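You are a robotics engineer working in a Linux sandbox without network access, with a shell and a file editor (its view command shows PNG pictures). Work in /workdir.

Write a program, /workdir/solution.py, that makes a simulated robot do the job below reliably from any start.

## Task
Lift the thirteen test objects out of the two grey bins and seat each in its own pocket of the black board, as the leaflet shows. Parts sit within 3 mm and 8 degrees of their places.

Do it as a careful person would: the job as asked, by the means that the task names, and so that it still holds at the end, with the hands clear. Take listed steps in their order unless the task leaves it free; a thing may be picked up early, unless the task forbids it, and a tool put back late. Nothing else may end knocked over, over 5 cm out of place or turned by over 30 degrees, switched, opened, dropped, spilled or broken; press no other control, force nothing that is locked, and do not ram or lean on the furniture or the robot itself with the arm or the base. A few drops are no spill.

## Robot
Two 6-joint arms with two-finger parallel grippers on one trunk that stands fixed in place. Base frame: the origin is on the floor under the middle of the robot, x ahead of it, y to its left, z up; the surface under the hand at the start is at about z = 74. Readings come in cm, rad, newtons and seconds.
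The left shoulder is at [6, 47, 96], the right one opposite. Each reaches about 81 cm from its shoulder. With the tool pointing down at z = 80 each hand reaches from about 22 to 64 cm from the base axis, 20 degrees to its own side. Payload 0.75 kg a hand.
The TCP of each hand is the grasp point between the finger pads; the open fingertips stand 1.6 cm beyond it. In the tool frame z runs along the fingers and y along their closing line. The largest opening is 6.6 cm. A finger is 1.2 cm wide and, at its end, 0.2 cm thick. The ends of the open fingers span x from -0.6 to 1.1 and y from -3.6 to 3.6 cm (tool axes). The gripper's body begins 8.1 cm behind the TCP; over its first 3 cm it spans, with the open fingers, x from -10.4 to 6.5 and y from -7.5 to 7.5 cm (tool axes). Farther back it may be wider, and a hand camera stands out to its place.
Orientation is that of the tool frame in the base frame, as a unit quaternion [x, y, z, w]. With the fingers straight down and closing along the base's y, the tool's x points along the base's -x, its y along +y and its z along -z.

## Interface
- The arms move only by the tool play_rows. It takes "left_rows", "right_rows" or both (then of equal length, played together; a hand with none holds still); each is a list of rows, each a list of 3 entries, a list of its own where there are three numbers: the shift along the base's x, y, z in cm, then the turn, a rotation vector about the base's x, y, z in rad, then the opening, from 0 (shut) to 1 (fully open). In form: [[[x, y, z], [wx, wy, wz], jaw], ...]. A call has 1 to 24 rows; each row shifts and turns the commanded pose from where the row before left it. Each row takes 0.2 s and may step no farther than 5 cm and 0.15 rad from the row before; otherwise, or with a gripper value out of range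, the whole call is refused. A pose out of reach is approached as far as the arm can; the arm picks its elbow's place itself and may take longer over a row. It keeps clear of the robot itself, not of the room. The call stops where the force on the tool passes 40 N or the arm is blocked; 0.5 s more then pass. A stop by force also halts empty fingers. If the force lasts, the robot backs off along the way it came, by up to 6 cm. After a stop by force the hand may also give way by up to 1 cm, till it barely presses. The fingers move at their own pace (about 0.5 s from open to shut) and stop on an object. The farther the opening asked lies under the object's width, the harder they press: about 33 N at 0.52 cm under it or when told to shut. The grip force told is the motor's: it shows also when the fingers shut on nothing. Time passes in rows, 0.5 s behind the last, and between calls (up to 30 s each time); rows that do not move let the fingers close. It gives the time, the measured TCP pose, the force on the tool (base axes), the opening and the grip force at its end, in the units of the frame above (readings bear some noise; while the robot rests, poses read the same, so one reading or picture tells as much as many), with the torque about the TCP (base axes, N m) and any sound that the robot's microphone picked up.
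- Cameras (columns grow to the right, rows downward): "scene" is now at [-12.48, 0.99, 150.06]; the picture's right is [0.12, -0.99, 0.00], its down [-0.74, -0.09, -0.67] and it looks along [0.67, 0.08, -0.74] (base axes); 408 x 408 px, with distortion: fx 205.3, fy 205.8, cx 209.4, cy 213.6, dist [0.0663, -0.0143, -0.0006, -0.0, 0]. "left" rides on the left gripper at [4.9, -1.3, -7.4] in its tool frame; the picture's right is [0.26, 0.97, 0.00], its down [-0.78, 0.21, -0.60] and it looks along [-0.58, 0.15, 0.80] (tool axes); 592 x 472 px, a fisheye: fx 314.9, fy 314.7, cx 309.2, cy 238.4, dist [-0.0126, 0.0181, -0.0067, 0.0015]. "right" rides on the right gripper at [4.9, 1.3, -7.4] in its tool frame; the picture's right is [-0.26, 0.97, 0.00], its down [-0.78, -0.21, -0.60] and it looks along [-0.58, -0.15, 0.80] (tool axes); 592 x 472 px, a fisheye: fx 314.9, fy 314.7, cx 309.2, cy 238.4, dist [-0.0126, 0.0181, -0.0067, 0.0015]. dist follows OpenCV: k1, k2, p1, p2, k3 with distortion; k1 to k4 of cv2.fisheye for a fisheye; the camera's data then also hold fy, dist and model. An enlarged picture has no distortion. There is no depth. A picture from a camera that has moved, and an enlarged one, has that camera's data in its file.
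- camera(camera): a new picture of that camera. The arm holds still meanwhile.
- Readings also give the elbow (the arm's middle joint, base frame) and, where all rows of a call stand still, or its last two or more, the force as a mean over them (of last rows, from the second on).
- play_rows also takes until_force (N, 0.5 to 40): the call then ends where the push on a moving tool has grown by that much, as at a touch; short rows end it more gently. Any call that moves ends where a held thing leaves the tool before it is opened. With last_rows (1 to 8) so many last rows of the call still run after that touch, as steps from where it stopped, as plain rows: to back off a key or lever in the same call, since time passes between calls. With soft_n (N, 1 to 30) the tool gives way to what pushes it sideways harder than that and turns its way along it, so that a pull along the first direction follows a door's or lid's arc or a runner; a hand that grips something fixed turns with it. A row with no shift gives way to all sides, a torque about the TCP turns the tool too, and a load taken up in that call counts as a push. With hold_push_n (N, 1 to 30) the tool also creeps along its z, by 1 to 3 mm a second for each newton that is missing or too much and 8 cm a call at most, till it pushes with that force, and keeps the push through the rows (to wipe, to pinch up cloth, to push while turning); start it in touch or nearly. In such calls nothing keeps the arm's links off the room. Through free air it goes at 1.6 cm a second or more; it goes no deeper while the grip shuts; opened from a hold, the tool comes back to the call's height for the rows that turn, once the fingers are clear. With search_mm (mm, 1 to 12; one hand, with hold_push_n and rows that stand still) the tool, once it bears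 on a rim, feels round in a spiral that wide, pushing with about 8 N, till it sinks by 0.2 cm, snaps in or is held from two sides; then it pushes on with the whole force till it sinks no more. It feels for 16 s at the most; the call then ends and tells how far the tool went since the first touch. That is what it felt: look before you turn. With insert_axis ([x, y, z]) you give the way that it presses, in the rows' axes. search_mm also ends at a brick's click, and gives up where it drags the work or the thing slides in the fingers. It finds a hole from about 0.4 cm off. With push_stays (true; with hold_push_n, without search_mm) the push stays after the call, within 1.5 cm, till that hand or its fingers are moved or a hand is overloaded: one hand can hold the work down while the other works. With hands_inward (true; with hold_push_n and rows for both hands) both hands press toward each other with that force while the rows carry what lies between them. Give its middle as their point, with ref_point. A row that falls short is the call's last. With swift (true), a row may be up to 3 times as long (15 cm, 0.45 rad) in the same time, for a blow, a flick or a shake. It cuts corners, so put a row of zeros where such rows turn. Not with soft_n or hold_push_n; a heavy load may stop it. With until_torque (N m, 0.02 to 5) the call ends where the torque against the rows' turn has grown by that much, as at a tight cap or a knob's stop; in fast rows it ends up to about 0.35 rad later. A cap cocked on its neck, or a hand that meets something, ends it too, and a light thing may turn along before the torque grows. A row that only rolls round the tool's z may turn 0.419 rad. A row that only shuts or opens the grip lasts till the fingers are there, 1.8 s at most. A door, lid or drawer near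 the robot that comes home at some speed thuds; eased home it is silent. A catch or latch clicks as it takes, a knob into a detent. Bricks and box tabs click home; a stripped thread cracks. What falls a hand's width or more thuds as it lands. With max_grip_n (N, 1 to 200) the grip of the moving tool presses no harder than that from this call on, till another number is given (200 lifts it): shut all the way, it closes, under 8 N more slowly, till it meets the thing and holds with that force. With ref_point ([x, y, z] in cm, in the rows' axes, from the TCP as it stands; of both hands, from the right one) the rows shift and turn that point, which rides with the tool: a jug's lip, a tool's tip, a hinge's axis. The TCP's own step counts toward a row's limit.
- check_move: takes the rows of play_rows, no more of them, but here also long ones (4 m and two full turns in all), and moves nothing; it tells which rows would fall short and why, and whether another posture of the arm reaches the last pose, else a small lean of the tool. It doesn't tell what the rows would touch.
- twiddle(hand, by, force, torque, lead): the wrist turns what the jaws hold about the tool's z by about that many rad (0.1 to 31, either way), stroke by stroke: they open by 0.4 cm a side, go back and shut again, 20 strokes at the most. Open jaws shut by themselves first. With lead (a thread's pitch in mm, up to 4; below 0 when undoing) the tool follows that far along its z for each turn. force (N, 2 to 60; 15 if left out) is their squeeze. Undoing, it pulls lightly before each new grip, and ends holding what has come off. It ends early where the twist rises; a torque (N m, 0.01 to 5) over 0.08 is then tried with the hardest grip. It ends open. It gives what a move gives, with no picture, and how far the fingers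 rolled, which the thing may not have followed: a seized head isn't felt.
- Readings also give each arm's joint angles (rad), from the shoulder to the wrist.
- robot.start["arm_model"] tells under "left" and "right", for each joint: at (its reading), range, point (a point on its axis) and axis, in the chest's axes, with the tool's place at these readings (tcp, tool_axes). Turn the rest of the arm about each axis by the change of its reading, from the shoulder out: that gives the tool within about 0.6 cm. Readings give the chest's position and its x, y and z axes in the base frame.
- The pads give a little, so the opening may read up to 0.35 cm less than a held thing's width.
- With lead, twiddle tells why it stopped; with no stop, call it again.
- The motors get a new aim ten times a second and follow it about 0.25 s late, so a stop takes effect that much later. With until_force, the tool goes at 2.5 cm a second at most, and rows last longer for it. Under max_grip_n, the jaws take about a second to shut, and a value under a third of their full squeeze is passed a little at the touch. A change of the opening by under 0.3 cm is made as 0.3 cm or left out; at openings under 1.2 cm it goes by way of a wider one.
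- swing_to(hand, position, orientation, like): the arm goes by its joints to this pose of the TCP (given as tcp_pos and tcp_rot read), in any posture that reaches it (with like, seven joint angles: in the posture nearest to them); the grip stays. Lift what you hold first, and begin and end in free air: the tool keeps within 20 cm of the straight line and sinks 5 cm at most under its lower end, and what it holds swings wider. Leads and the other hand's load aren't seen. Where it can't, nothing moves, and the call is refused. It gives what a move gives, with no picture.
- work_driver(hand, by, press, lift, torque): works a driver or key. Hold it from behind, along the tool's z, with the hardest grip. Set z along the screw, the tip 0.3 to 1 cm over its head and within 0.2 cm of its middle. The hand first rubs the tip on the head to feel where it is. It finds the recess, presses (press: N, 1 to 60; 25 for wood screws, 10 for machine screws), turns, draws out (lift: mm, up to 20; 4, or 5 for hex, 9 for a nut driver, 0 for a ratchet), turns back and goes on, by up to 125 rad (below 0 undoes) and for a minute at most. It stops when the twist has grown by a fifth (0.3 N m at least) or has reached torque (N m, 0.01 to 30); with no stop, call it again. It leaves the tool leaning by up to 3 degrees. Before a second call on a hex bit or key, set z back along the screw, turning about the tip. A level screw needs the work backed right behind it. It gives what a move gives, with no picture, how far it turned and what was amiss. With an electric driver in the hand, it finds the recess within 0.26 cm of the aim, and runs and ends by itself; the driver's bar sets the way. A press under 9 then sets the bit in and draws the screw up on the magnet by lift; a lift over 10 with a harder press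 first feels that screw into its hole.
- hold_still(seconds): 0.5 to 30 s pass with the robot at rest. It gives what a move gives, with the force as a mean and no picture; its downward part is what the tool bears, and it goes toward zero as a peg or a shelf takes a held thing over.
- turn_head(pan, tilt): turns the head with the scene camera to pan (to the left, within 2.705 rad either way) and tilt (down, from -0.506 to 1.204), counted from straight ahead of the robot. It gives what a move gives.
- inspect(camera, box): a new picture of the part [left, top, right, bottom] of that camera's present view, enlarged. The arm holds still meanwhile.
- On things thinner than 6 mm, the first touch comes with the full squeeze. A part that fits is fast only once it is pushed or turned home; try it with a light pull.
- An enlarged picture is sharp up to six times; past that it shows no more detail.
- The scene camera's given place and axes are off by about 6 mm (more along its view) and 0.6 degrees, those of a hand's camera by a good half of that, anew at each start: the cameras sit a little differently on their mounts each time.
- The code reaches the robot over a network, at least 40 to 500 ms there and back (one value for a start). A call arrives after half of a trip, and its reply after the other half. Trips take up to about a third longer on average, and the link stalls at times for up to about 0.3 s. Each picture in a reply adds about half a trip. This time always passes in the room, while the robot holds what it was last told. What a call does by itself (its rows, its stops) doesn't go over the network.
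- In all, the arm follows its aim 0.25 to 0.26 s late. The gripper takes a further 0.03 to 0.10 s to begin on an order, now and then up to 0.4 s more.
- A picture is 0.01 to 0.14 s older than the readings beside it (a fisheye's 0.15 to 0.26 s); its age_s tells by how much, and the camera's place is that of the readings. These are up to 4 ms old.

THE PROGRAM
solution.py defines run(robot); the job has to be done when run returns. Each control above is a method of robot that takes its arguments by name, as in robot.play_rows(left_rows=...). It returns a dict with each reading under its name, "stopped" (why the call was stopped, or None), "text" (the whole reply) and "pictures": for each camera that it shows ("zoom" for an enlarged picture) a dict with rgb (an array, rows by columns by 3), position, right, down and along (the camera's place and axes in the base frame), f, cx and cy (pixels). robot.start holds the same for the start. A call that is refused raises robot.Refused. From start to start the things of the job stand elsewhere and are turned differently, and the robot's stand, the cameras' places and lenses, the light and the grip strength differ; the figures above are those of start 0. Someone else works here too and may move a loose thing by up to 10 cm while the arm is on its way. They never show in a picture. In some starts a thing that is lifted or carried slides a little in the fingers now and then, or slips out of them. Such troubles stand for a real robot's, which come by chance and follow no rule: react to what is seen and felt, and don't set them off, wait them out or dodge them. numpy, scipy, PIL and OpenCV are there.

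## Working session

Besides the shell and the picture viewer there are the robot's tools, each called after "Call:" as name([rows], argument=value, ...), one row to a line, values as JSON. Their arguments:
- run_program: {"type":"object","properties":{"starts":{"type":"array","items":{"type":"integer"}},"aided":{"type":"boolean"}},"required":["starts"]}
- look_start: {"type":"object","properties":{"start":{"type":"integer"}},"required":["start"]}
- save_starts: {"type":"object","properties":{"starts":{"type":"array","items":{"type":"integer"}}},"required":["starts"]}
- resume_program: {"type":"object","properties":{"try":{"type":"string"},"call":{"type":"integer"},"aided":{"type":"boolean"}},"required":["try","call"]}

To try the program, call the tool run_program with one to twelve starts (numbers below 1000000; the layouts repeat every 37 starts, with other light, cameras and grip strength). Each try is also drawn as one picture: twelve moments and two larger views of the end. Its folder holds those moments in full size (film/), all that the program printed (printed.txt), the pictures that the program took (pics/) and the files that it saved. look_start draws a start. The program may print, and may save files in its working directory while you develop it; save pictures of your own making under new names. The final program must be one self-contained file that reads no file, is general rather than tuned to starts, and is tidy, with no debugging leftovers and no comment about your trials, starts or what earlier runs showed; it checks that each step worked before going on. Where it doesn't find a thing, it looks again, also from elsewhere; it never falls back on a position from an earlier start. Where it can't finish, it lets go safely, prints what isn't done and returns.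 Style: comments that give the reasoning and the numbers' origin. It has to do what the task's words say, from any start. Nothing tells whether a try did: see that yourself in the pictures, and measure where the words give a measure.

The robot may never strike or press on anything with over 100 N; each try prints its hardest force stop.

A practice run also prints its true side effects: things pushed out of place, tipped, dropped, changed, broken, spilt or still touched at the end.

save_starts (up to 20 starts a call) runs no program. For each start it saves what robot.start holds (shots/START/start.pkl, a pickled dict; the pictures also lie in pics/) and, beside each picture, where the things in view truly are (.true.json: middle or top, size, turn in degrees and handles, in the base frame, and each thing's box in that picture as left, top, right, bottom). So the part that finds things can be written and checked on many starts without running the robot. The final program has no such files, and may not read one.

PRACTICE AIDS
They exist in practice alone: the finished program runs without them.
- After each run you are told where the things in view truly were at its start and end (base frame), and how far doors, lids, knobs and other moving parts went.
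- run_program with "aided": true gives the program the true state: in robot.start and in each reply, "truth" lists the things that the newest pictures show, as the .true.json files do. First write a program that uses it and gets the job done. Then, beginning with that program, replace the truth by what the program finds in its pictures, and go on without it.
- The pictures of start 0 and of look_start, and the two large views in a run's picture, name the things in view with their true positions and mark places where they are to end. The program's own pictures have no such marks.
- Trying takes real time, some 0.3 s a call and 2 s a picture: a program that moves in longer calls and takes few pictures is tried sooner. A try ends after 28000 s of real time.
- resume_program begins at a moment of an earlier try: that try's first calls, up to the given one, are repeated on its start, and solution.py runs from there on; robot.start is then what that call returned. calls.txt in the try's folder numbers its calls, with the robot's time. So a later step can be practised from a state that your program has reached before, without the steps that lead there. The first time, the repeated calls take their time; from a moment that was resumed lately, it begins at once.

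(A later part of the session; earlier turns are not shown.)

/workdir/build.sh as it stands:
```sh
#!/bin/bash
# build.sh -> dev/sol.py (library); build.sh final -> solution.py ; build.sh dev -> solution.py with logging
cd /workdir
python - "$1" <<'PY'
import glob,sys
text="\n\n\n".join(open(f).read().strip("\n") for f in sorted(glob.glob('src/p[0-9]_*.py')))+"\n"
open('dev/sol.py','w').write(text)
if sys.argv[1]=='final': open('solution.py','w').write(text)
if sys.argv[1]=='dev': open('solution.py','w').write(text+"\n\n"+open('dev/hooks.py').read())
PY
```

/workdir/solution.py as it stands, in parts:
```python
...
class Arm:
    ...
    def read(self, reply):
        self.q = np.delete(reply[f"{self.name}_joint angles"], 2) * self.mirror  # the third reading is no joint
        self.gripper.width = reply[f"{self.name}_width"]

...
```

```bash
cd /workdir; awk '{n=substr($0,2,4)+0} n>=268 && n<=330' runs/038_start33/log.txt | cut -c1-230 | head -90
```

```text
[ 268  713.2]   jaw l 0.00 -> 1.92 grip 23.2
[ 269  716.2]   move l by [0.01 0.02 1.48] err [-0.07  0.06 -0.19  0.03  0.    0.05] dq [ 1  3  4  1 -7  0] F [5.6, -0.7, -9.8] w 1.92
[ 270  716.2]   look 111 l jump [ 0.04  0.01  0.01  0.04 -0.    0.  ] cargo sup 0.73 d [ 0.02  0.02  0.05 -1.51  0.19  0.24] est-true [-0.05  0.11 -0.02] tilt 0 | bin70 bal99 hex95 hal95 | 0.2s
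[ 270  716.2]  dest [47.98 15.67 77.33] tilt 0 cost 0.0 left at [48.21 15.75 79.42] lean 5 q [-0.67  0.75  1.33  0.09  0.98 -0.9 ] spare 9.3
[ 272  722.4] DROP steel cylinder row 14/24 at [48.68, 16.96, 82.31]
[ 272  722.4] TROUBLE a part slipped out of the left hand
[ 272  722.4]   move l by [  2.69 -28.24   1.58] err [ 0.49  1.44  0.69  0.11 -0.27 -1.3 ] dq [ 27 -29  30   1  -7  50] F [-0.3, -0.5, 4.0] w 0.0
[ 275  731.2]   move l by [-2.86  0.21  9.04] err [ 0.02 -0.13 -0.   -0.17  0.   -0.03] dq [-1  2 -4 -2  0  0] F [9.4, -6.4, -3.2] w 6.59
[ 276  731.2]   look 112 l jump [ 0.04 -0.01  0.11 -0.12  0.1   0.09]  | boa83 bin84 bin89 bal99 hex81 hal98 t-s91 ova84 sma100 | 0.2s
[ 277  731.2]   look 113 l jump [ 0.   -0.01  0.03  0.   -0.    0.01]  | boa86 bin84 bin90 bal99 hex80 hal98 t-s90 ova93 sma98 ste49 | 0.2s
[ 277  731.2] NOT SEATED steel cylinder sup 1.00 off [ -0.18   0.35   0.23  -1.04 -19.77   0.  ] ([48.0, 17.1, 76.8], 0.0, 90)
[ 277  731.2] PICK steel cylinder cost 0.0 w 2.0 left at [47.45 16.03 79.25] lean 20 q [-0.74  0.64  1.59  0.38  0.66 -1.  ] spare 13.9
[ 278  738.7]   move l by [ 0.35 -1.42 -6.7 ] err [ 0.04 -0.09  0.13 -0.14 -0.   -0.15] dq [ 0 -1 -3 -4  1  6] F [5.9, -4.5, -5.3] w 3.51
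[ 279  738.7]   look 114 l jump [-0.09 -0.04 -0.08  0.04  0.07 -0.06]  | boa89 bin61 bal99 t-s90 ste35 | 0.2s
[ 279  738.7] NOT SEATED steel cylinder no fit ([48.0, 17.1, 76.8], 0.0, 90)
[ 279  738.7] TROUBLE the steel cylinder isn't in its pocket
[ 280  744.6]   move l by [-0.42  1.64  5.32] err [-0.11  0.11 -0.07  0.04  0.21 -0.17] dq [ 1 -2  6 -2 -1  4] F [-11.5, 8.6, -2.1] w 6.59
[ 281  744.6]   look 115 l jump [ 0.04 -0.07  0.04 -0.11  0.06  0.08]  | boa84 bin83 bin91 bal99 hal99 t-s93 ova89 sma99 | 0.2s
[ 281  744.6] search 116 3.9s for steel cylinder ()  [('steel cy', [48.0, 17.3, 76.8], 0.0)] 13
[ 281  744.6] PICK steel cylinder cost 6.1 w 2.0 left at [48.   19.08 77.43] lean -35 q [-0.39  0.71  1.65 -0.85  0.75 -1.31] spare 14.2
[ 283  758.6]   move l by [ 2.05  3.74 -6.2 ] err [ 0.06 -0.   -0.01  0.12 -0.13 -0.13] dq [ 0  1 -3  4  0  0] F [4.3, -1.3, 2.1] w 3.51
[ 284  758.6]   look 117 l jump [-0.06 -0.04  0.01  0.15  0.08  0.01]  | boa91 bal99 ste88 | 0.2s
[ 285  762.8]   move l by [-0.11 -2.26 -3.85] err [-0.22  0.08 -0.12  0.12  0.49  0.29] dq [ 0 -1  7  0  0 -6] F [-9.0, 4.2, 4.2] w 3.51
[ 286  762.8]   look 118 l jump [ 0.07 -0.02  0.05 -0.13 -0.23  0.04]  | boa94 ste99 | 0.2s
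[ 287  766.2]   move l by [ 0.14 -0.04 -1.42] err [-0.04  0.01  0.09 -0.07 -0.08  0.23] dq [ 0 -4  6 -4 -4  0] F [-6.0, 3.1, 3.3] w 3.51
[ 288  766.2]   look 119 l jump [-0.07  0.01 -0.09 -0.05  0.05 -0.12]  | boa93 ste98 | 0.2s
[ 289  769.4]   move l by [ 0.11 -0.03 -1.  ] err [-0.12  0.02 -0.04 -0.04  0.04  0.09] dq [ 0 -2  6 -5 -3  4] F [-7.2, 4.4, 5.6] w 3.51
[ 290  770.7]   jaw l 0.00 -> 1.92 grip 23.0
[ 291  773.8]   move l by [0.02 0.   1.93] err [-0.17 -0.08 -0.37 -0.02  0.25 -0.28] dq [-2  8  0 -5  0  8] F [10.7, -4.7, -10.2] w 1.92
[ 292  773.8]   look 120 l jump [ 0.04  0.08  0.06 -0.02 -0.06  0.17] cargo sup 1.00 d [ 0.03 -0.    0.01  0.3   0.37 -0.75] est-true [-0.04  0.13  0.02] tilt 90 | boa94 | 0.3s
[ 292  773.8]  dest [47.98 15.67 77.33] tilt 0 cost 2.2 left at [47.62 15.21 79.19] lean 55 q [-0.97  1.03  1.1   0.96  1.45 -2.18] spare 4.1
[ 293  777.4]   !! play_rows stopped in row 8 (left hand): the held thing left the tool; the commanded pose is now the measured one {}
[ 293  777.4] TROUBLE a part slipped out of the left hand
[ 293  777.4]   move l by [ 0.5  -4.13  3.32] err [ -4.62   3.21  -1.88 -60.09  41.99  23.18] dq [  428  -320   401 -1294  -423   527] F [9.3, -4.8, -1.4] w 0.0
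[ 295  783.5]   move l by [ 0.01 -0.    1.99] err [ 0.31 -0.27  0.88 -0.81 -0.88 -0.21] dq [  0 -14  -8  -4   3   5] F [1.8, -1.2, -8.0] w 6.59
[ 298  791.9]   move l by [-2.49  1.98  6.73] err [-0.13 -0.01  0.01  0.07  0.25  0.14] dq [-1  0  0 -2  5 -3] F [12.3, -9.8, -1.4] w 6.59
[ 299  791.9]   look 121 l jump [ 0.03  0.02  0.05 -0.03  0.03  0.04]  | boa87 bin84 bin94 bal99 hex79 hal98 t-s92 sma92 | 0.2s
[ 299  791.9] search 122 3.8s for steel cylinder ()  [] 12
[ 301  803.9]   move l by [-16.92  34.59  12.16] err [ 0.04  0.23  0.05  0.6  -0.23 -0.25] dq [ 2 -1 -1  9 -6  5] F [7.7, 2.7, 2.1] w 6.59
[ 302  803.9] search 123 1.4s for steel cylinder (False,)  [] 12
[ 303  803.9] search 124 1.3s for steel cylinder (False,)  [] 12
[ 304  803.9] search 125 1.5s for steel cylinder (False,)  [] 12
[ 305  803.9] search 126 1.3s for steel cylinder (False,)  [] 12
[ 306  803.9] search 127 1.1s for steel cylinder (False,)  [] 12
[ 307  803.9] search 128 1.2s for steel cylinder (False,)  [] 12
[ 308  803.9] search 129 1.3s for steel cylinder (False,)  [] 12
[ 309  803.9] search 130 1.3s for steel cylinder (False,)  [] 12
[ 310  803.9] search 131 1.3s for steel cylinder (False,)  [] 12
[ 311  803.9] search 132 1.4s for steel cylinder (False,)  [] 12
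[ 312  803.9] search 133 1.2s for steel cylinder (False,)  [] 12
[ 313  803.9] search 134 1.1s for steel cylinder (False,)  [] 12
[ 314  803.9] search 135 1.2s for steel cylinder (False,)  [] 12
[ 315  803.9] search 136 1.6s for steel cylinder (False,)  [] 12
[ 316  803.9] search 137 1.1s for steel cylinder (False,)  [] 12
[ 318  838.4]   move l by [ 16.98 -34.83 -12.28] err [-0.    0.18  0.04  0.33  0.13  0.05] dq [ 2 -1  0  3  6  0] F [-8.3, 6.4, 1.1] w 6.59
[ 319  838.4]   look 138 l jump [-0.05 -0.05 -0.   -0.09  0.1   0.01]  | boa88 bin85 bin92 bal99 hex71 hal99 t-s95 sma92 | 0.2s
[ 319  838.4] search 139 4.6s for steel cylinder () False [] 12
[ 319  838.4] search 140 10.7s for steel cylinder () True [] 12
[ 320  859.1]   move l by [  9.93 -11.41  -0.73] err [-0.08  0.08 -0.05  0.43  0.24  0.02] dq [-1  2 -4  3  9 -1] F [-14.6, 13.3, -0.7] w 6.59
[ 321  859.1]   look 141 l jump [ 0.02 -0.   -0.07 -0.16  0.03 -0.12]  | boa89 bin76 bin84 sma93 rub96 | 0.2s
[ 321  859.1] search 142 3.8s for steel cylinder () False [] 12
[ 321  859.1] search 143 9.3s for steel cylinder () True [] 12
[ 323  879.6]   move l by [ 1.15 30.53 -0.52] err [ 0.01 -0.12  0.02 -0.13 -0.43 -0.03] dq [ -2  -4   6  -1 -10  -2] F [14.6, -3.2, -1.9] w 6.59
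[ 324  879.6]   look 144 l jump [-0.01  0.04  0.04  0.08  0.15  0.11]  | bin38 bal99 hex73 hal82 t-s86 ova83 | 0.3s
[ 324  879.6] search 145 4.3s for steel cylinder () False [] 12
[ 324  879.6] search 146 10.8s for steel cylinder () True [('steel cy', [64.3, 27.5, 77.4], 0.65)] 13
[ 324  879.6] PICK steel cylinder cost 6.2 w 2.0 left at [63.49 27.87 79.1 ] lean 23 q [-0.34  0.83  1.25  0.03  0.62  0.36] spare 7.8
[ 325  900.9]   move l by [  9.84 -11.01  -3.7 ] err [-0.06  0.1  -0.05  0.04  0.28 -0.  ] dq [ 2  0  0 -3  5  4] F [-13.7, 4.7, 2.0] w 3.51
[ 326  900.9]   look 147 l jump [-0.06 -0.06  0.04 -0.12 -0.39  0.18]  | boa89 bin39 hal92 ova94 ste37 | 0.3s
[ 326  900.9] search 148 4.6s for steel cylinder ()  [] 13
[ 327  909.4]   move l by [ 1.7  -0.62 -2.17] err [-0.15 -0.16  0.13  0.02 -0.04 -0.17] dq [-4 -6  6  1 -1 -1] F [-15.3, 4.6, 3.1] w 3.51
[ 328  909.4]   look 149 l jump [ 0.01  0.06 -0.05  0.37  0.11 -0.28]  | bin41 hal69 ova94 ste35 | 0.5s
[ 328  909.4] search 150 4.7s for steel cylinder ()  [] 13
[ 329  918.2]   move l by [ 0.12  0.09 -2.5 ] err [ 0.05  0.05  0.07 -0.06 -0.2   0.25] dq [ 0 -2  2  3 -4 -6] F [0.7, 0.9, 3.7] w 3.51
[ 330  918.2]   look 151 l jump [ 0.02 -0.05  0.03 -0.06  0.1  -0.06]  | bin37 hal53 ova91 ste32 | 0.2s
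[ 330  918.2] search 152 6.2s for steel cylinder ()  [] 13
[ 330  918.2] TROUBLE the steel cylinder isn't where it was
```

```bash
cd /workdir; rm dev/tweak.py; ./build.sh final; cp solution.py dev/final_039.py; rm -rf dev/src_039; cp -r src dev/src_039; awk 'length>120' solution.py | wc -l; wc -l solution.py; python -c "import ast;ast.parse(open('solution.py').read())"; grep -n -i -E "open\(|print\(|truth|start [0-9]|trial|run [0-9]|TODO|debug" solution.py; cat src/p1_geometry.py
```

```text
0
2067 solution.py
2065:        print(f"Not done: the {solid.name} isn't in its pocket" + (f" ({trouble})." if trouble else "."))
2067:        print("All thirteen parts are seated.")
"""Seats the thirteen test objects in the pockets of the black board, row by row as the leaflet shows.

A hand can be a centimetre and several degrees from where it is read, and a pocket leaves under a
millimetre of play, so all is done by sight. The scene camera finds the board, the bins and the parts.
After each move near a part or a pocket, the hand's own camera tells where the hand truly is and how
the part lies in the fingers, and the next move is worked out from that. A part counts as seated only
once a picture shows it so; whatever has been moved, has slid or has slipped out is sought and taken anew.
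"""

import copy
import itertools

import cv2
import numpy as np
from scipy.linalg import block_diag
from scipy.spatial import ConvexHull
from scipy.spatial.transform import Rotation

# ----------------------------------------------------------------------------------------------
# Geometry. Lengths are in cm, poses are 4 x 4 matrices.
# ----------------------------------------------------------------------------------------------

UP = np.array([0.0, 0.0, 1.0])
DEG = np.pi / 180


def unit(v):
    return v / np.maximum(np.linalg.norm(v, axis=-1, keepdims=True), 1e-12)


def turn(rotvec):
    return Rotation.from_rotvec(rotvec).as_matrix()


def about(axis, angle):
    """The turn about x, y or z, given as 0, 1 or 2."""
    return turn(np.multiply.outer(angle, np.eye(3)[axis]))


def pose(R=np.eye(3), t=(0, 0, 0)):
    """One pose or a stack of them, as with the functions below."""
    T = np.zeros(np.broadcast_shapes(np.shape(R)[:-2], np.shape(t)[:-1]) + (4, 4))
    T[..., :3, :3], T[..., :3, 3], T[..., 3, 3] = R, t, 1
    return T


def flat_pose(x, y, z, yaw):
    return pose(about(2, yaw), (x, y, z))


def inverse(T):
    return np.linalg.inv(T)


def moved(T, points):
    return points @ T[..., :3, :3].swapaxes(-1, -2) + (T[:3, 3] if T.ndim == 2 else T[:, None, :3, 3])


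def shifted(T, shift):
    return pose(T[..., :3, :3], T[..., :3, 3] + shift)


def nudged(T, step):
    """T shifted by step[:3] and turned about its own origin by the rotation vector step[3:]."""
    return pose(turn(step[..., 3:]) @ T[..., :3, :3], T[..., :3, 3] + step[..., :3])


def gap(T, base):
    """The step for which nudged(base, step) is T."""
    rotation = Rotation.from_matrix(T[..., :3, :3] @ base[..., :3, :3].swapaxes(-1, -2))
    return np.concatenate([T[..., :3, 3] - base[..., :3, 3], rotation.as_rotvec()], -1)


def carried(T, lever):
    """Maps a small step in T's own axes to the step, in outer axes, of a point `lever` away from T."""
    M = np.zeros(np.shape(lever)[:-1] + (6, 6))
    M[..., :3, :3] = M[..., 3:, 3:] = T[..., :3, :3]
    M[..., :3, 3:] = np.cross(T[..., :3, :3], np.asarray(lever)[..., None], axis=-2)
    return M


def length(v):
    return np.linalg.norm(v, axis=-1)


def ring(a, b=None, n=48, span=2 * np.pi):
    """n points round a circle, or an ellipse with the half axes a and b, or an arc of one."""
    angle = np.linspace(0, span, n, endpoint=span < 6)
    return np.c_[a * np.cos(angle), (a if b is None else b) * np.sin(angle)]


def rectangle(w, h, y=0.0):
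    return np.array([[w, h], [-w, h], [-w, -h], [w, -h]]) / 2 + [0, y]


def at_height(outline, z):
    return np.c_[outline, np.full(len(outline), z)]


def side_normals(outline):
    """Outward normals of the sides of an anticlockwise outline; side i starts at corner i."""
    along = unit(np.roll(outline, -1, 0) - outline)
    return np.c_[along[:, 1], -along[:, 0]]


def grown(outline, by):
    """The outline with each of its sides moved outward."""
    after = side_normals(outline)
    before = np.roll(after, 1, 0)
    return outline + by * (after + before) / (1 + (after * before).sum(1))[:, None]


def inside(outline, points):
    """Which points lie within an outline: a ray from them crosses it an odd number of times."""
    a, b = outline, np.roll(outline, -1, 0)
    x, y = points[:, :1], points[:, 1:2]
    crosses = (a[:, 1] > y) != (b[:, 1] > y)
    slope = (b[:, 0] - a[:, 0]) / np.where(a[:, 1] == b[:, 1], 1, b[:, 1] - a[:, 1])
    return (crosses & (x < a[:, 0] + (y - a[:, 1]) * slope)).sum(1) % 2 == 1


def along_lines(starts, ends, step):
    """Points about `step` apart on straight lines, their directions and the line each is on."""
    total = np.r_[0, np.cumsum(length(ends - starts))]
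    count = max(int(total[-1] / step), 1)
    s = (np.arange(count) + 0.5) * total[-1] / count
    line = np.searchsorted(total, s) - 1
    direction = unit(ends - starts)[line]
    return starts[line] + direction * (s - total[line])[:, None], direction, line


def along_loop(outline, z, step):
    corners = at_height(outline, z)
    return along_lines(corners, np.roll(corners, -1, 0), step)


class Convex:
    """A convex lump, kept as its face planes: it hides things and is kept clear of."""

    def __init__(self, corners, planes=None):
        self.corners = np.asarray(corners, float)
        if planes is None:
            hull = ConvexHull(self.corners)
            self.corners = self.corners[hull.vertices]
            planes = np.unique(hull.equations.round(5), axis=0)
        self.planes = planes
        self.centre = (self.corners.min(0) + self.corners.max(0)) / 2
        self.radius = np.linalg.norm(self.corners - self.centre, axis=1).max()

    def at(self, T):
        normals = self.planes[:, :3] @ T[:3, :3].T
        return Convex(moved(T, self.corners), np.c_[normals, self.planes[:, 3] - normals @ T[:3, 3]])

    def distance(self, points):
        """Distance to the farthest face plane: exact beside a face, too small beside an edge."""
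        return (points @ self.planes[:, :3].T + self.planes[:, 3]).max(-1)

    def hides(self, eye, points, margin):
        """Which lines of sight from eye to points pass through the lump grown by margin."""
        sight, to_centre = points - eye, self.centre - eye
        share = np.clip(sight @ to_centre / (sight * sight).sum(1), 0, 1)
        near = np.linalg.norm(sight * share[:, None] - to_centre, axis=1) < self.radius + max(margin, 0) * 2
        if near.any():
            height = self.planes[:, :3] @ eye + self.planes[:, 3] - margin
            rate = sight[near] @ self.planes[:, :3].T
            meet = -height / np.where(np.abs(rate) < 1e-9, 1e-9, rate)
            enter = np.where(rate < 0, meet, 0).max(1)
            leave = np.where(rate >= 0, meet, 1).min(1)
            near[near] = enter < np.minimum(leave, 1)
        return near


def hidden(lumps, eye, points, margin):
    result = np.zeros(len(points), bool)
    for lump in lumps:
        result |= lump.hides(eye, points, margin)
    return result
```

```bash
cd /workdir; cat src/p4_arm.py src/p5_plan.py
```

```text
# ----------------------------------------------------------------------------------------------
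# The arms. Three poses of a hand are kept apart: as commanded, as read from the motors, and the
# true one, which is in the frame in which the board was found and is learnt from the hand camera.
# ----------------------------------------------------------------------------------------------


class Trouble(Exception):
    """A step didn't go as planned; the job looks again and plans anew."""


class Impossible(Trouble):
    """Trying again at once won't help."""


class Blocked(Trouble):
    """An arm met something, or fell short for another reason."""


class Arm:
    # Links (cm) and the kink in the upper arm (rad), as in robot.start["arm_model"].
    UPPER, KINK, FORE, HAND = 30.585, 0.196, 30.0, 19.97
    TOOL = np.array([[0, 0, 1], [0, 1, 0], [-1, 0, 0]])
    # Joint ranges, just within those of the arm model. The elbow is never driven straighter than 0.3,
    # and the wrist is kept bent one way, so that the arm never has to flip its forearm.
    LOW, HIGH = np.array([-3.05, -1.8, 0.3, -3.05, 0.08, -3.05]), np.array([3.05, 1.221, 3.1, 3.05, 2.19, 3.05])
    # A joint rests off its command (mrad) by a constant, by its sag for each cm of the weight's lever, and by
    # friction. These are measured as commands less readings, and only seed an estimate that learns from every move.
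    LAGS = np.array([(0, 0, 2.8), (0, 0.42, 2.2), (0, 0.2, 2.2), (0, 1.5, 2.8), (0, 0.6, 2.8), (0, 0, 2.8)])
    LAG_SPREADS = np.array([(1.5, 0, 1.2), (3, 0.1, 0.9), (3, 0.1, 1), (2, 0.8, 1.5), (2, 0.4, 1.5), (2, 0, 1.5)])
    LAG_SCATTER = np.array([1.0, 2.5, 4.0, 2.5, 3.0, 2.5])
    # Spreads of what puts the true pose off the read one: the joints' zeros, their sag under the hand's weight,
    # the shoulder's place, the hand's seat on the wrist, and a rest that changes with posture. Together they
    # make the "some millimetres and 2 to 6 degrees" of the robot's description.
    ERRORS = np.r_[np.full(6, 1.0 * DEG), np.full(6, 0.7 * DEG), spread(0.8, 0.6), spread(0.3, 2.0), spread(0.12, 0.5)]

    def __init__(self, robot, name):
        self.robot, self.name, self.side = robot, name, 1 if name == "left" else -1
        self.shoulder = np.array(robot.start["arm_model"][name]["point"][1]) + robot.start["chest position"]
        self.mirror = np.array([-self.side, 1, 1, -self.side, 1, -self.side])  # the left joints count the other way
        self.gripper = Gripper(self.side)
        self.read(robot.start)
        self.command, self.jaw = self.forward(self.q), self.gripper.width / Gripper.FULL
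        self.offset = np.zeros(6)  # the joints as commanded, less as read
        self.adrift = True  # the commanded pose isn't known exactly
        self.lags, self.lag_covariance = self.LAGS.copy(), np.eye(3) * self.LAG_SPREADS[:, None] ** 2
        self.mount = inverse(self.command) @ View(robot.start["pictures"][name]).given
        self.errors, self.covariance, self.seen_at = np.zeros(len(self.ERRORS)), np.diag(self.ERRORS ** 2), self.q
        self.cargo = None  # a Body in the tool's frame

    def read(self, reply):
        self.q = np.delete(reply[f"{self.name}_joint angles"], 2) * self.mirror  # the third reading is no joint
        self.gripper.width = reply[f"{self.name}_width"]

    @property
    def empty(self):
        """Whether the fingers have shut on nothing: no part is thinner than 1.4 cm."""
        return self.gripper.width < 0.5

    # Kinematics, for one posture or a stack of them.

    def chain(self, q):
        """The tool's pose, each joint's axis, and a point on each axis."""
        base = about(2, q[..., 0])
        elbow = self.shoulder + (base @ about(1, q[..., 1] + self.KINK))[..., 2] * self.UPPER
        fore = base @ about(1, q[..., 1] + q[..., 2] - np.pi / 2)
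        wrist, rolled = elbow + fore[..., 0] * self.FORE, fore @ about(0, q[..., 3])
        hand = rolled @ about(1, q[..., 4]) @ about(0, q[..., 5])
        axes = np.stack([base[..., 2], base[..., 1], base[..., 1], fore[..., 0], rolled[..., 1], hand[..., 0]], -2)
        points = np.stack([self.shoulder + 0 * elbow] * 2 + [elbow] + [wrist] * 3, -2)
        return pose(hand @ self.TOOL, wrist + hand[..., 0] * self.HAND), axes, points

    def forward(self, q):
        return self.chain(q)[0]

    @staticmethod
    def levers(T, axes, points):
        """The lever about each joint of the hand's weight, which is taken to act 12 cm behind the TCP."""
        return np.cross(axes, T[..., None, :3, 3] - 12 * T[..., None, :3, 2] - points)[..., 2]

    def solve(self, T):
        """The joints for a read pose, and the reach to spare; beyond its reach the wrist stops short."""
        x, y, z = np.moveaxis(T[..., :3, 3] - self.HAND * T[..., :3, 2] - self.shoulder, -1, 0)
        distance, slope = np.sqrt(x * x + y * y + z * z), np.arctan2(np.hypot(x, y), z)
        # The upper arm, which sags 7 mrad past its command, can't be lowered to level: a low wrist needs a bent elbow.
        beyond = np.maximum(slope - self.KINK - self.HIGH[1] - 0.007, 0)
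        least = np.maximum(beyond + np.arcsin(np.minimum(np.sin(beyond) * self.UPPER / self.FORE, 1)),
                           self.LOW[2] - self.KINK)
        squares, product = self.UPPER ** 2 + self.FORE ** 2, 2 * self.UPPER * self.FORE
        bend = np.maximum(np.arccos(np.clip((distance ** 2 - squares) / product, -1, 1)), least)
        upper = slope - np.arctan2(self.FORE * np.sin(bend), self.UPPER + self.FORE * np.cos(bend))
        fore = about(2, np.arctan2(y, x)) @ about(1, upper + bend - np.pi / 2)
        R = fore.swapaxes(-1, -2) @ T[..., :3, :3] @ self.TOOL.T
        q = [np.arctan2(y, x), upper - self.KINK, bend + self.KINK, np.arctan2(R[..., 1, 0], -R[..., 2, 0]),
             np.arccos(np.clip(R[..., 0, 0], -1, 1)), np.arctan2(R[..., 0, 1], R[..., 0, 2])]
        return np.stack(q, -1), np.sqrt(squares + product * np.cos(least)) - distance

    # The true pose. A Kalman filter keeps the errors listed in ERRORS.

    def effects(self, q):
        """The read pose, and how each error shifts and turns the hand from there."""
        T, axes, points = self.chain(q)
        joints = np.concatenate([np.cross(axes, T[..., None, :3, 3] - points), axes], -1).swapaxes(-1, -2)
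        sag = self.levers(T, axes, points)[..., None, :] / [1, 50, 30, 8, 8, 8]  # as shares of the usual levers
        lever = T[..., :3, 3] - [50, 0, TABLE_Z]
        rest = np.eye(6) * self.nearness(q)[..., None, None]
        return T, np.concatenate([joints, joints * sag, carried(np.eye(4), lever), carried(T, 0 * lever), rest], -1)

    def nearness(self, q):
        """How much of the posture's own error still holds at q; it fades over 0.8 rad from the last look."""
        return np.exp(-length(q - self.seen_at) / 0.8)

    def true(self, q):
        """The best estimate of the hand's true pose at the readings q."""
        T, effects = self.effects(q)
        return nudged(T, effects @ self.errors)

    @property
    def tool(self):
        return self.true(self.q)

    def joints_for(self, T):
        """The joints that put the hand truly at T, and the reach to spare."""
        q, spare = self.solve(T)
        for _ in range(2):
            q, spare = self.solve(nudged(T, -self.effects(q)[1] @ self.errors))
        return q, spare

    def expected_camera(self):
        """Moves the filter on to the present posture; gives the camera as it should stand."""
        kept = np.r_[np.ones(len(self.ERRORS) - 6), np.full(6, 0.95 * self.nearness(self.q))]
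        self.errors, self.seen_at = self.errors * kept, self.q
        self.covariance = self.covariance * np.outer(kept, kept) + np.diag(self.ERRORS ** 2 * (1 - kept ** 2))
        tool = self.tool
        self.to_camera = carried(np.eye(4), tool[:3, :3] @ self.mount[:3, 3]) @ self.effects(self.q)[1]
        return Body(None, tool @ self.mount, self.to_camera @ self.covariance @ self.to_camera.T)

    def learn(self, camera):
        """Takes over what a fit made of the expected camera."""
        gain = self.covariance @ self.to_camera.T @ np.linalg.inv(camera.prior)
        self.errors = self.errors + gain @ gap(camera.T, camera.expected)
        self.covariance = self.covariance + gain @ (camera.covariance - camera.prior) @ gain.T

    # Moving.

    def send(self, commands):
        """Plays rows through the commanded poses, within the limits of 5 cm and 0.15 rad a row and 24 rows a call."""
        rows = []
        for T in commands:
            step = gap(T, self.command)
            for left in range(int(max(length(step[:3]) / 4.5, length(step[3:]) / 0.14)) + 1, 0, -1):
                # The robot rounds what it is sent; rounding here keeps track of its commanded pose.
                step = gap(T, self.command) / left
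                rows.append([step[:3].round(2).tolist(), step[3:].round(3).tolist(), round(self.jaw, 2)])
                self.command = nudged(self.command, np.r_[rows[-1][0], rows[-1][1]])
        for first in range(0, len(rows), 24):
            reply = self.robot.play_rows(**{f"{self.name}_rows": rows[first:first + 24]})
            self.read(reply)
            slipped = self.cargo and self.empty or "left the tool" in (reply["stopped"] or "")
            if slipped or reply["stopped"] or "out of reach" in reply["text"]:
                self.command, self.offset, self.adrift = self.forward(self.q), np.zeros(6), True
                if slipped:
                    raise Trouble(f"a part slipped out of the {self.name} hand")
                raise Blocked(f"the {self.name} arm {reply['stopped'] or 'was sent out of its reach'}")

    def swing(self, T):
        """Goes to a pose given outright, after which the commanded pose is known exactly."""
        like = np.insert(self.solve(T)[0] * self.mirror, 2, 0)
        position, orientation = T[:3, 3].round(2), Rotation.from_matrix(T[:3, :3]).as_quat().round(3)
        self.read(self.robot.swing_to(hand=self.name, position=position.tolist(), orientation=orientation.tolist(),
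                                      like=like.tolist()))
        self.command, self.adrift = pose(Rotation.from_quat(orientation).as_matrix(), position), False
        self.offset = self.solve(self.command)[0] - self.q

    def lag_terms(self, q, direction):
        """What the three lags of each joint are multiplied by; friction grows with the load on the joint."""
        levers = self.levers(*self.chain(q))
        return np.stack([1 + 0 * levers, levers, direction * np.maximum(np.abs(levers) / 10, 1)], -1)

    def learn_lags(self, direction):
        """One step of recursive least squares for each joint that has just moved."""
        terms = self.lag_terms(self.q, direction)
        self.lag_covariance[:, 0, 0] += 0.3 ** 2  # the constant may drift
        shared = (self.lag_covariance @ terms[..., None])[..., 0] * np.abs(direction)[:, None]
        gain = shared / ((shared * terms).sum(1) + self.LAG_SCATTER ** 2)[:, None]
        surprise = 1000 * self.offset - (terms * self.lags).sum(1)
        self.lags += gain * np.clip(surprise, -4 * self.LAG_SCATTER, 4 * self.LAG_SCATTER)[:, None]
        self.lag_covariance -= gain[:, :, None] * shared[:, None]

    def follow(self, path, pace, touching=False):
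        """Moves through the postures in `path` at up to `pace` cm a row.

        Each joint's command leads it by its lag, so where a joint turns back its slack is taken up first.
        A move that may end `touching` something tells nothing of the lags."""
        commands, last, turned_at, direction = [self.q + self.offset], self.q, self.q, np.zeros(6)
        for q in path:
            moving = np.abs(q - turned_at) > 0.0008  # half an encoder's step
            direction, turned_at = np.where(moving, np.sign(q - turned_at), direction), np.where(moving, q, turned_at)
            lead = np.where(direction, (self.lag_terms(q, direction) * self.lags).sum(1) / 1000, self.offset)
            commands, last = commands + [last + lead, q + lead], q
        commands = np.clip(commands, self.LOW, self.HIGH)
        steps = gap(self.forward(commands[1:]), self.forward(commands[:-1]))
        way = np.r_[0, np.cumsum(np.maximum(length(steps[:, :3]), self.HAND * length(steps[:, 3:])))]
        # The arm strays by about a twentieth of its step and takes some six rows to get over it, so
        # the last rows shrink by 0.3 each; it then lands within about a millimetre.
        stations, step = [0.0], 0.0
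        while len(stations) < 2 or stations[-1] < way[-1]:
            step = min(pace, step + 0.6, 0.3 * (way[-1] - stations[-1]) + 0.025)
            stations.append(stations[-1] + step)
        self.send(self.forward(np.array([np.interp(stations[1:], way, joint) for joint in commands.T]).T))
        self.offset = commands[-1] - self.q
        if not (touching or self.adrift):
            # A free move ends within 1 cm of its goal, but so soft an arm can be held back without a stop by force.
            if length(gap(self.forward(self.q), self.forward(np.clip(last, self.LOW, self.HIGH)))[:3]) > 2:
                self.adrift = True
                raise Blocked(f"the {self.name} arm is held back")
            self.learn_lags(direction)

    def line_to(self, T, pace=1.2, touching=False):
        """Moves the hand in a straight line to the true pose T."""
        start = self.tool
        shares = np.linspace(0, 1, int(length(gap(T, start)[:3]) / 0.5) + 2)[1:, None]
        self.follow(self.joints_for(nudged(start, gap(T, start) * shares))[0], pace, touching)

    def set_jaw(self, width):
        self.jaw = float(np.clip(width / Gripper.FULL, 0, 1))
        self.send([self.command])

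    def points(self):
        """Points round the hand and what it holds, in the tool's frame."""
        points = self.gripper.points(max(self.gripper.width, self.jaw * Gripper.FULL))
        return points if self.cargo is None else np.vstack([points, moved(self.cargo.T, self.cargo.model.hull.corners)])

    def rise(self, terrain):
        """Goes straight up till the hand and what it holds are clear for travel."""
        for _ in range(3):
            lift = terrain.lift(self.tool[None], self.points())[0] + 3 * self.adrift  # swing_to needs free air
            if lift < 0.6:
                break
            self.line_to(shifted(self.tool, UP * lift))
            if self.adrift:
                self.swing(self.forward(self.q + self.offset))

    def travel(self, T, terrain):
        """Goes by the joints to T, or to where it is clear above T, and over all that lies between."""
        self.rise(terrain)
        if self.adrift:
            self.swing(self.forward(self.q + self.offset))
        poses = self.true(np.linspace(self.q, self.joints_for(T)[0], 41))
        heights, lifts = poses[:, 2, 3], terrain.lift(poses, self.points())
        if self.cargo is None:
            # Someone may have moved a part, so an empty hand passes 1.5 cm over the tallest that a bin could hold.
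            tallest = Bin.FLOOR_Z + max(solid.height for solid in SOLIDS)
            lifts = np.maximum(lifts, tallest + 1.5 - moved(poses, self.points())[..., 2].min(1))
        way = np.r_[0, np.cumsum(length(gap(poses[1:], poses[:-1]) * [1, 1, 0, 8, 8, 8]))]
        # Where the hand is fast it strays more, so it gets up to 1 cm more room there.
        lowest = heights + lifts + np.minimum(np.minimum(way, way[-1] - way) / 6, 1)
        # Climbs start early, at a slope of 1 in 1, and there are no dips between two humps.
        wanted = np.maximum((lowest - np.abs(way - way[:, None])).max(1), np.linspace(heights[0], T[2, 3], len(way)))
        wanted = np.minimum(np.maximum.accumulate(wanted), np.maximum.accumulate(wanted[::-1])[::-1])
        self.follow(self.joints_for(shifted(poses, np.outer(wanted - heights, UP)))[0], 2.6)
# ----------------------------------------------------------------------------------------------
# Planning. The far pockets are reached only with an outstretched arm and a hand that leans by up
# to 60 degrees, which a bin's walls rarely allow, and some only by the other arm. So a part is
# set down on the table and taken anew wherever no single grip is good at both ends.
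# ----------------------------------------------------------------------------------------------

HOPELESS, AWKWARD = 1000.0, 30.0  # costs; a move that is easy in every way costs about 1
RELEASE = 0.45  # how far each finger is drawn back from a part that has been put down


class Terrain:
    """The height of whatever stands on the table. Hands come straight down, so heights tell all."""

    CELL, CORNER, SHAPE = 0.25, np.array([5.0, -80.0]), (380, 640)  # a map of all that the arms reach
    # Margins (cm) beside and above things, and the cost of a hand that comes within them.
    # The first is about how well a hand is placed, the last how far a fast one strays.
    MARGINS = np.array([(0.2, 0.05, HOPELESS), (0.5, 0.2, 3.0), (0.9, 0.4, 1.0), (1.5, 0.7, 0.4)])

    def __init__(self, lumps):
        height = np.full(self.SHAPE, TABLE_Z, np.float32)
        for lump in lumps:
            (i0, j0), (i1, j1) = self.cells(lump.corners.min(0)), self.cells(lump.corners.max(0))
            xy = self.CORNER + self.CELL * (np.dstack(np.mgrid[i0:i1 + 1, j0:j1 + 1]) + 0.5)
            upward = np.where(np.abs(lump.planes[:, 2]) < 1e-4, 1e-4, lump.planes[:, 2])
            # Upright faces are moved out by half a cell, so that thin walls don't fall between cells.
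            z = (0.1 * length(lump.planes[:, :2]) - xy @ lump.planes[:, :2].T - lump.planes[:, 3]) / upward
            top = np.minimum(z[..., upward > 0].min(-1), lump.corners[:, 2].max())
            patch = height[i0:i1 + 1, j0:j1 + 1]
            patch[:] = np.where(top >= z[..., upward < 0].max(-1), np.maximum(top, patch), patch)
        sizes = 2 * np.rint(self.MARGINS[:, 0] / self.CELL).astype(int) + 1
        discs = [cv2.getStructuringElement(cv2.MORPH_ELLIPSE, (size, size)) for size in sizes]
        self.heights = np.dstack([cv2.dilate(height, disc) for disc in discs]) + np.float32(self.MARGINS[:, 1])

    def cells(self, points):
        cells = np.clip((points[..., :2] - self.CORNER) / self.CELL, 0, np.array(self.SHAPE) - 1)
        return np.moveaxis(cells, -1, 0).astype(int)

    def intrusion(self, points):
        """How deep each set of points dips into each margin."""
        i, j = self.cells(points)
        return (self.heights[i, j] - points[..., 2:].astype(np.float32)).max(-2)

    def cost(self, points):
        return np.clip(self.intrusion(points) / 0.2, 0, 1) @ self.MARGINS[:, 2]

    def lift(self, tools, points):
        """How far each pose of a hand has to rise to pass 1.5 cm over everything."""
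        return self.intrusion(moved(tools, points))[:, -1] + 0.8


class Grips:
    """The ways to hold a solid: tool poses in its frame, with the jaws' widths and a cost for each."""

    # How much less deep than usual the fingertips go, the play between each open finger and the solid,
    # and the cost of that. The hand is placed to about 0.2 cm, so the last way is left for tight corners.
    WAYS = [(0, 0.75, 0), (0.3, 0.75, 3), (0.3, 0.25, 10)]

    def __init__(self, solid, tools, widths, costs, plays):
        self.solid, self.tools, self.widths, self.costs = solid, tools, widths, costs
        across = np.abs(moved(inverse(tools), solid.hull.corners)[..., 1]).max(1)
        self.openings = np.minimum(2 * (across + plays), Gripper.FULL)

    @classmethod
    def of(cls, solid, thorough):
        """Each pinch, either way round and from every 5 degrees about it, but for twins of one another.

        Only a thorough set has the awkward pinches and ways."""
        kept, known = [], set()
        for (axis, middle, width, cost), (back, play, extra) in itertools.product(solid.pinches, cls.WAYS):
            if (cost >= 5 or extra) and not thorough:
                continue
            down = np.array([0, 1.0, 0]) if abs(axis[2]) > 0.9 else -UP
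            ways = [(axis, 0)] if isinstance(solid, Ball) else itertools.product((axis, -axis), range(0, 360, 5))
            for y, angle in ways:
                z = turn(y * angle * DEG) @ down
                tool = pose(np.c_[np.cross(y, z), y, z], middle - back * z) @ pose(t=-Gripper.PAD)
                if (play, *np.rint(tool * 97).flat) not in known:
                    known |= {(play, *np.rint(twin * 97).flat) for twin in solid.turns @ tool}
                    kept.append((tool, width, cost + extra, play))
        return cls(solid, *map(np.array, zip(*kept)))

    def rate(self, arm, place, terrain, openings):
        """For each grip, the cost and pose of the best hand that holds the solid so at `place`."""
        tools = (place @ self.solid.turns)[None] @ self.tools[:, None]
        costs = np.full(tools.shape[:2], HOPELESS)
        # A hand that leans by more than 66 degrees, or 22 to the side, would have its body on the table.
        tried = (tools[..., 2, 2] < -np.cos(66 * DEG)) & (np.abs(tools[..., 2, 1]) < np.sin(22 * DEG))
        if tried.any():
            tried[tried] = arm.solve(tools[tried])[1] > -3
        if tried.any():
            costs[tried] = posture_cost(arm, tools[tried])
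            # Of the many turns of a round solid, only the handiest are checked for room.
            tried &= (costs < HOPELESS) & (costs <= np.sort(costs, 1)[:, :100 if len(costs) == 1 else 24][:, -1:])
            costs[~tried] = HOPELESS
            costs[tried] += terrain.cost(moved(tools[tried], arm.gripper.points(openings[np.nonzero(tried)[0]])))
        best = np.arange(len(costs)), costs.argmin(1)
        return costs[best], tools[best]


def posture_cost(arm, tools):
    """The cost of each of some poses of a hand: nothing where it is easy, then growing with the square."""
    q, spare = arm.joints_for(tools)

    def over(value, easy, scale):
        return (np.maximum(value - easy, 0) / scale) ** 2

    # The hand leans with its camera underneath, which then sees the board ever more edgewise.
    lean = np.arcsin(-tools[:, 2, 0])
    cost = over(lean, 15 * DEG, 30 * DEG) + over(-lean, 0, 30 * DEG) + over(np.abs(tools[:, 2, 1]), 0, 0.15)
    # Reach has to be left for corrections. A motor's zero can be a degree off, so the shoulder may
    # meet its stop at a reading of 1.20 already.
    cost += over(-spare, -2.5, 1.5) + over(-spare, -0.5, 0.25) + over(q[:, 1], 1.17, 0.01)
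    # The wrist keeps away from its stops, and from being straight, where a small step rolls it far.
    cost += (over(np.abs(q[:, 3]), 0.8, 0.8) + over(-q[:, 4], -0.6, 0.2) + over(q[:, 4], 1.8, 0.25)
             + over(np.abs(q[:, 5]), 1.0, 2.0) + over(np.abs(q[:, 5]), 2.6, 0.2))
    within = ((q[:, 3:] > arm.LOW[3:] + 0.05) & (q[:, 3:] < arm.HIGH[3:] - 0.05)).all(1)
    return np.where(within & (spare > -0.3), cost, HOPELESS)


class Plan:
    """The cheapest way from where a solid is to its seat, with up to two stops on the way.

    Stops and seats are (pose, cost) pairs, and each stop gets the cost of going on from there."""

    MOVE = 4.0  # the cost of one more pick and place

    def __init__(self, grips, arms, terrain, seats, stops):
        self.grips, self.arms, self.terrain, self.seats, self.stops = grips, arms, terrain, seats, stops
        # For each arm and grip, the cost of the rest of the way: straight to the seat, and by any way.
        self.direct = np.array([np.min([self.putting(arm, grips, T)[0] + cost for T, cost in seats[arm]], 0)
                                for arm in arms])
        self.onward, self.stop_costs = self.direct, None

    def putting(self, arm, grips, place):
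        return grips.rate(arm, place, self.terrain, grips.widths + 2 * RELEASE)

    def add_stops(self):
        """Rating the stops takes seconds, so it is left till one could be of use."""
        if self.stop_costs is None:
            grips, self.stop_costs = self.grips, np.zeros(0)
            if self.stops:
                at_stop = np.array([[grips.rate(arm, T, self.terrain, grips.openings)[0] + cost / 2
                                     for arm in self.arms] for T, cost in self.stops])
                for _ in range(2):
                    self.stop_costs = self.MOVE + (at_stop + grips.costs + self.onward).min((1, 2))
                    self.onward = np.minimum(self.onward, (at_stop + self.stop_costs[:, None, None]).min(0))

    def first_grip(self, place):
        """The cost of the whole way from `place`, and the arm, grip and hand pose to begin it with."""
        costs, tools = zip(*[self.grips.rate(arm, place, self.terrain, self.grips.openings) for arm in self.arms])
        costs = np.array(costs) + self.grips.costs
        if (costs + self.direct).min() > costs.min() + self.direct.min() + self.MOVE:
            self.add_stops()
        a, g = np.unravel_index((costs + self.onward).argmin(), costs.shape)
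        return (costs + self.onward)[a, g], self.arms[a], g, tools[a][g]

    def destination(self, arm):
        """Where to take the solid as it now lies in the hand: the cost, the solid's place and the hand's pose."""
        grip = Grips(self.grips.solid, inverse(arm.cargo.T)[None], np.array([arm.gripper.width]), np.zeros(1), 0)

        def rated(places):
            ratings = [self.putting(arm, grip, T) for T, _ in places]
            return [(costs[0] + cost, T, tools[0]) for (T, cost), (costs, tools) in zip(places, ratings)]

        options = rated(self.seats[arm])
        if min(option[0] for option in options) > min(self.direct.min() + 2 * self.MOVE, HOPELESS - 1):
            self.add_stops()
            options += rated([(T, cost / 2 + rest) for (T, cost), rest in zip(self.stops, self.stop_costs)])
        return min(options, key=lambda option: option[0])
```

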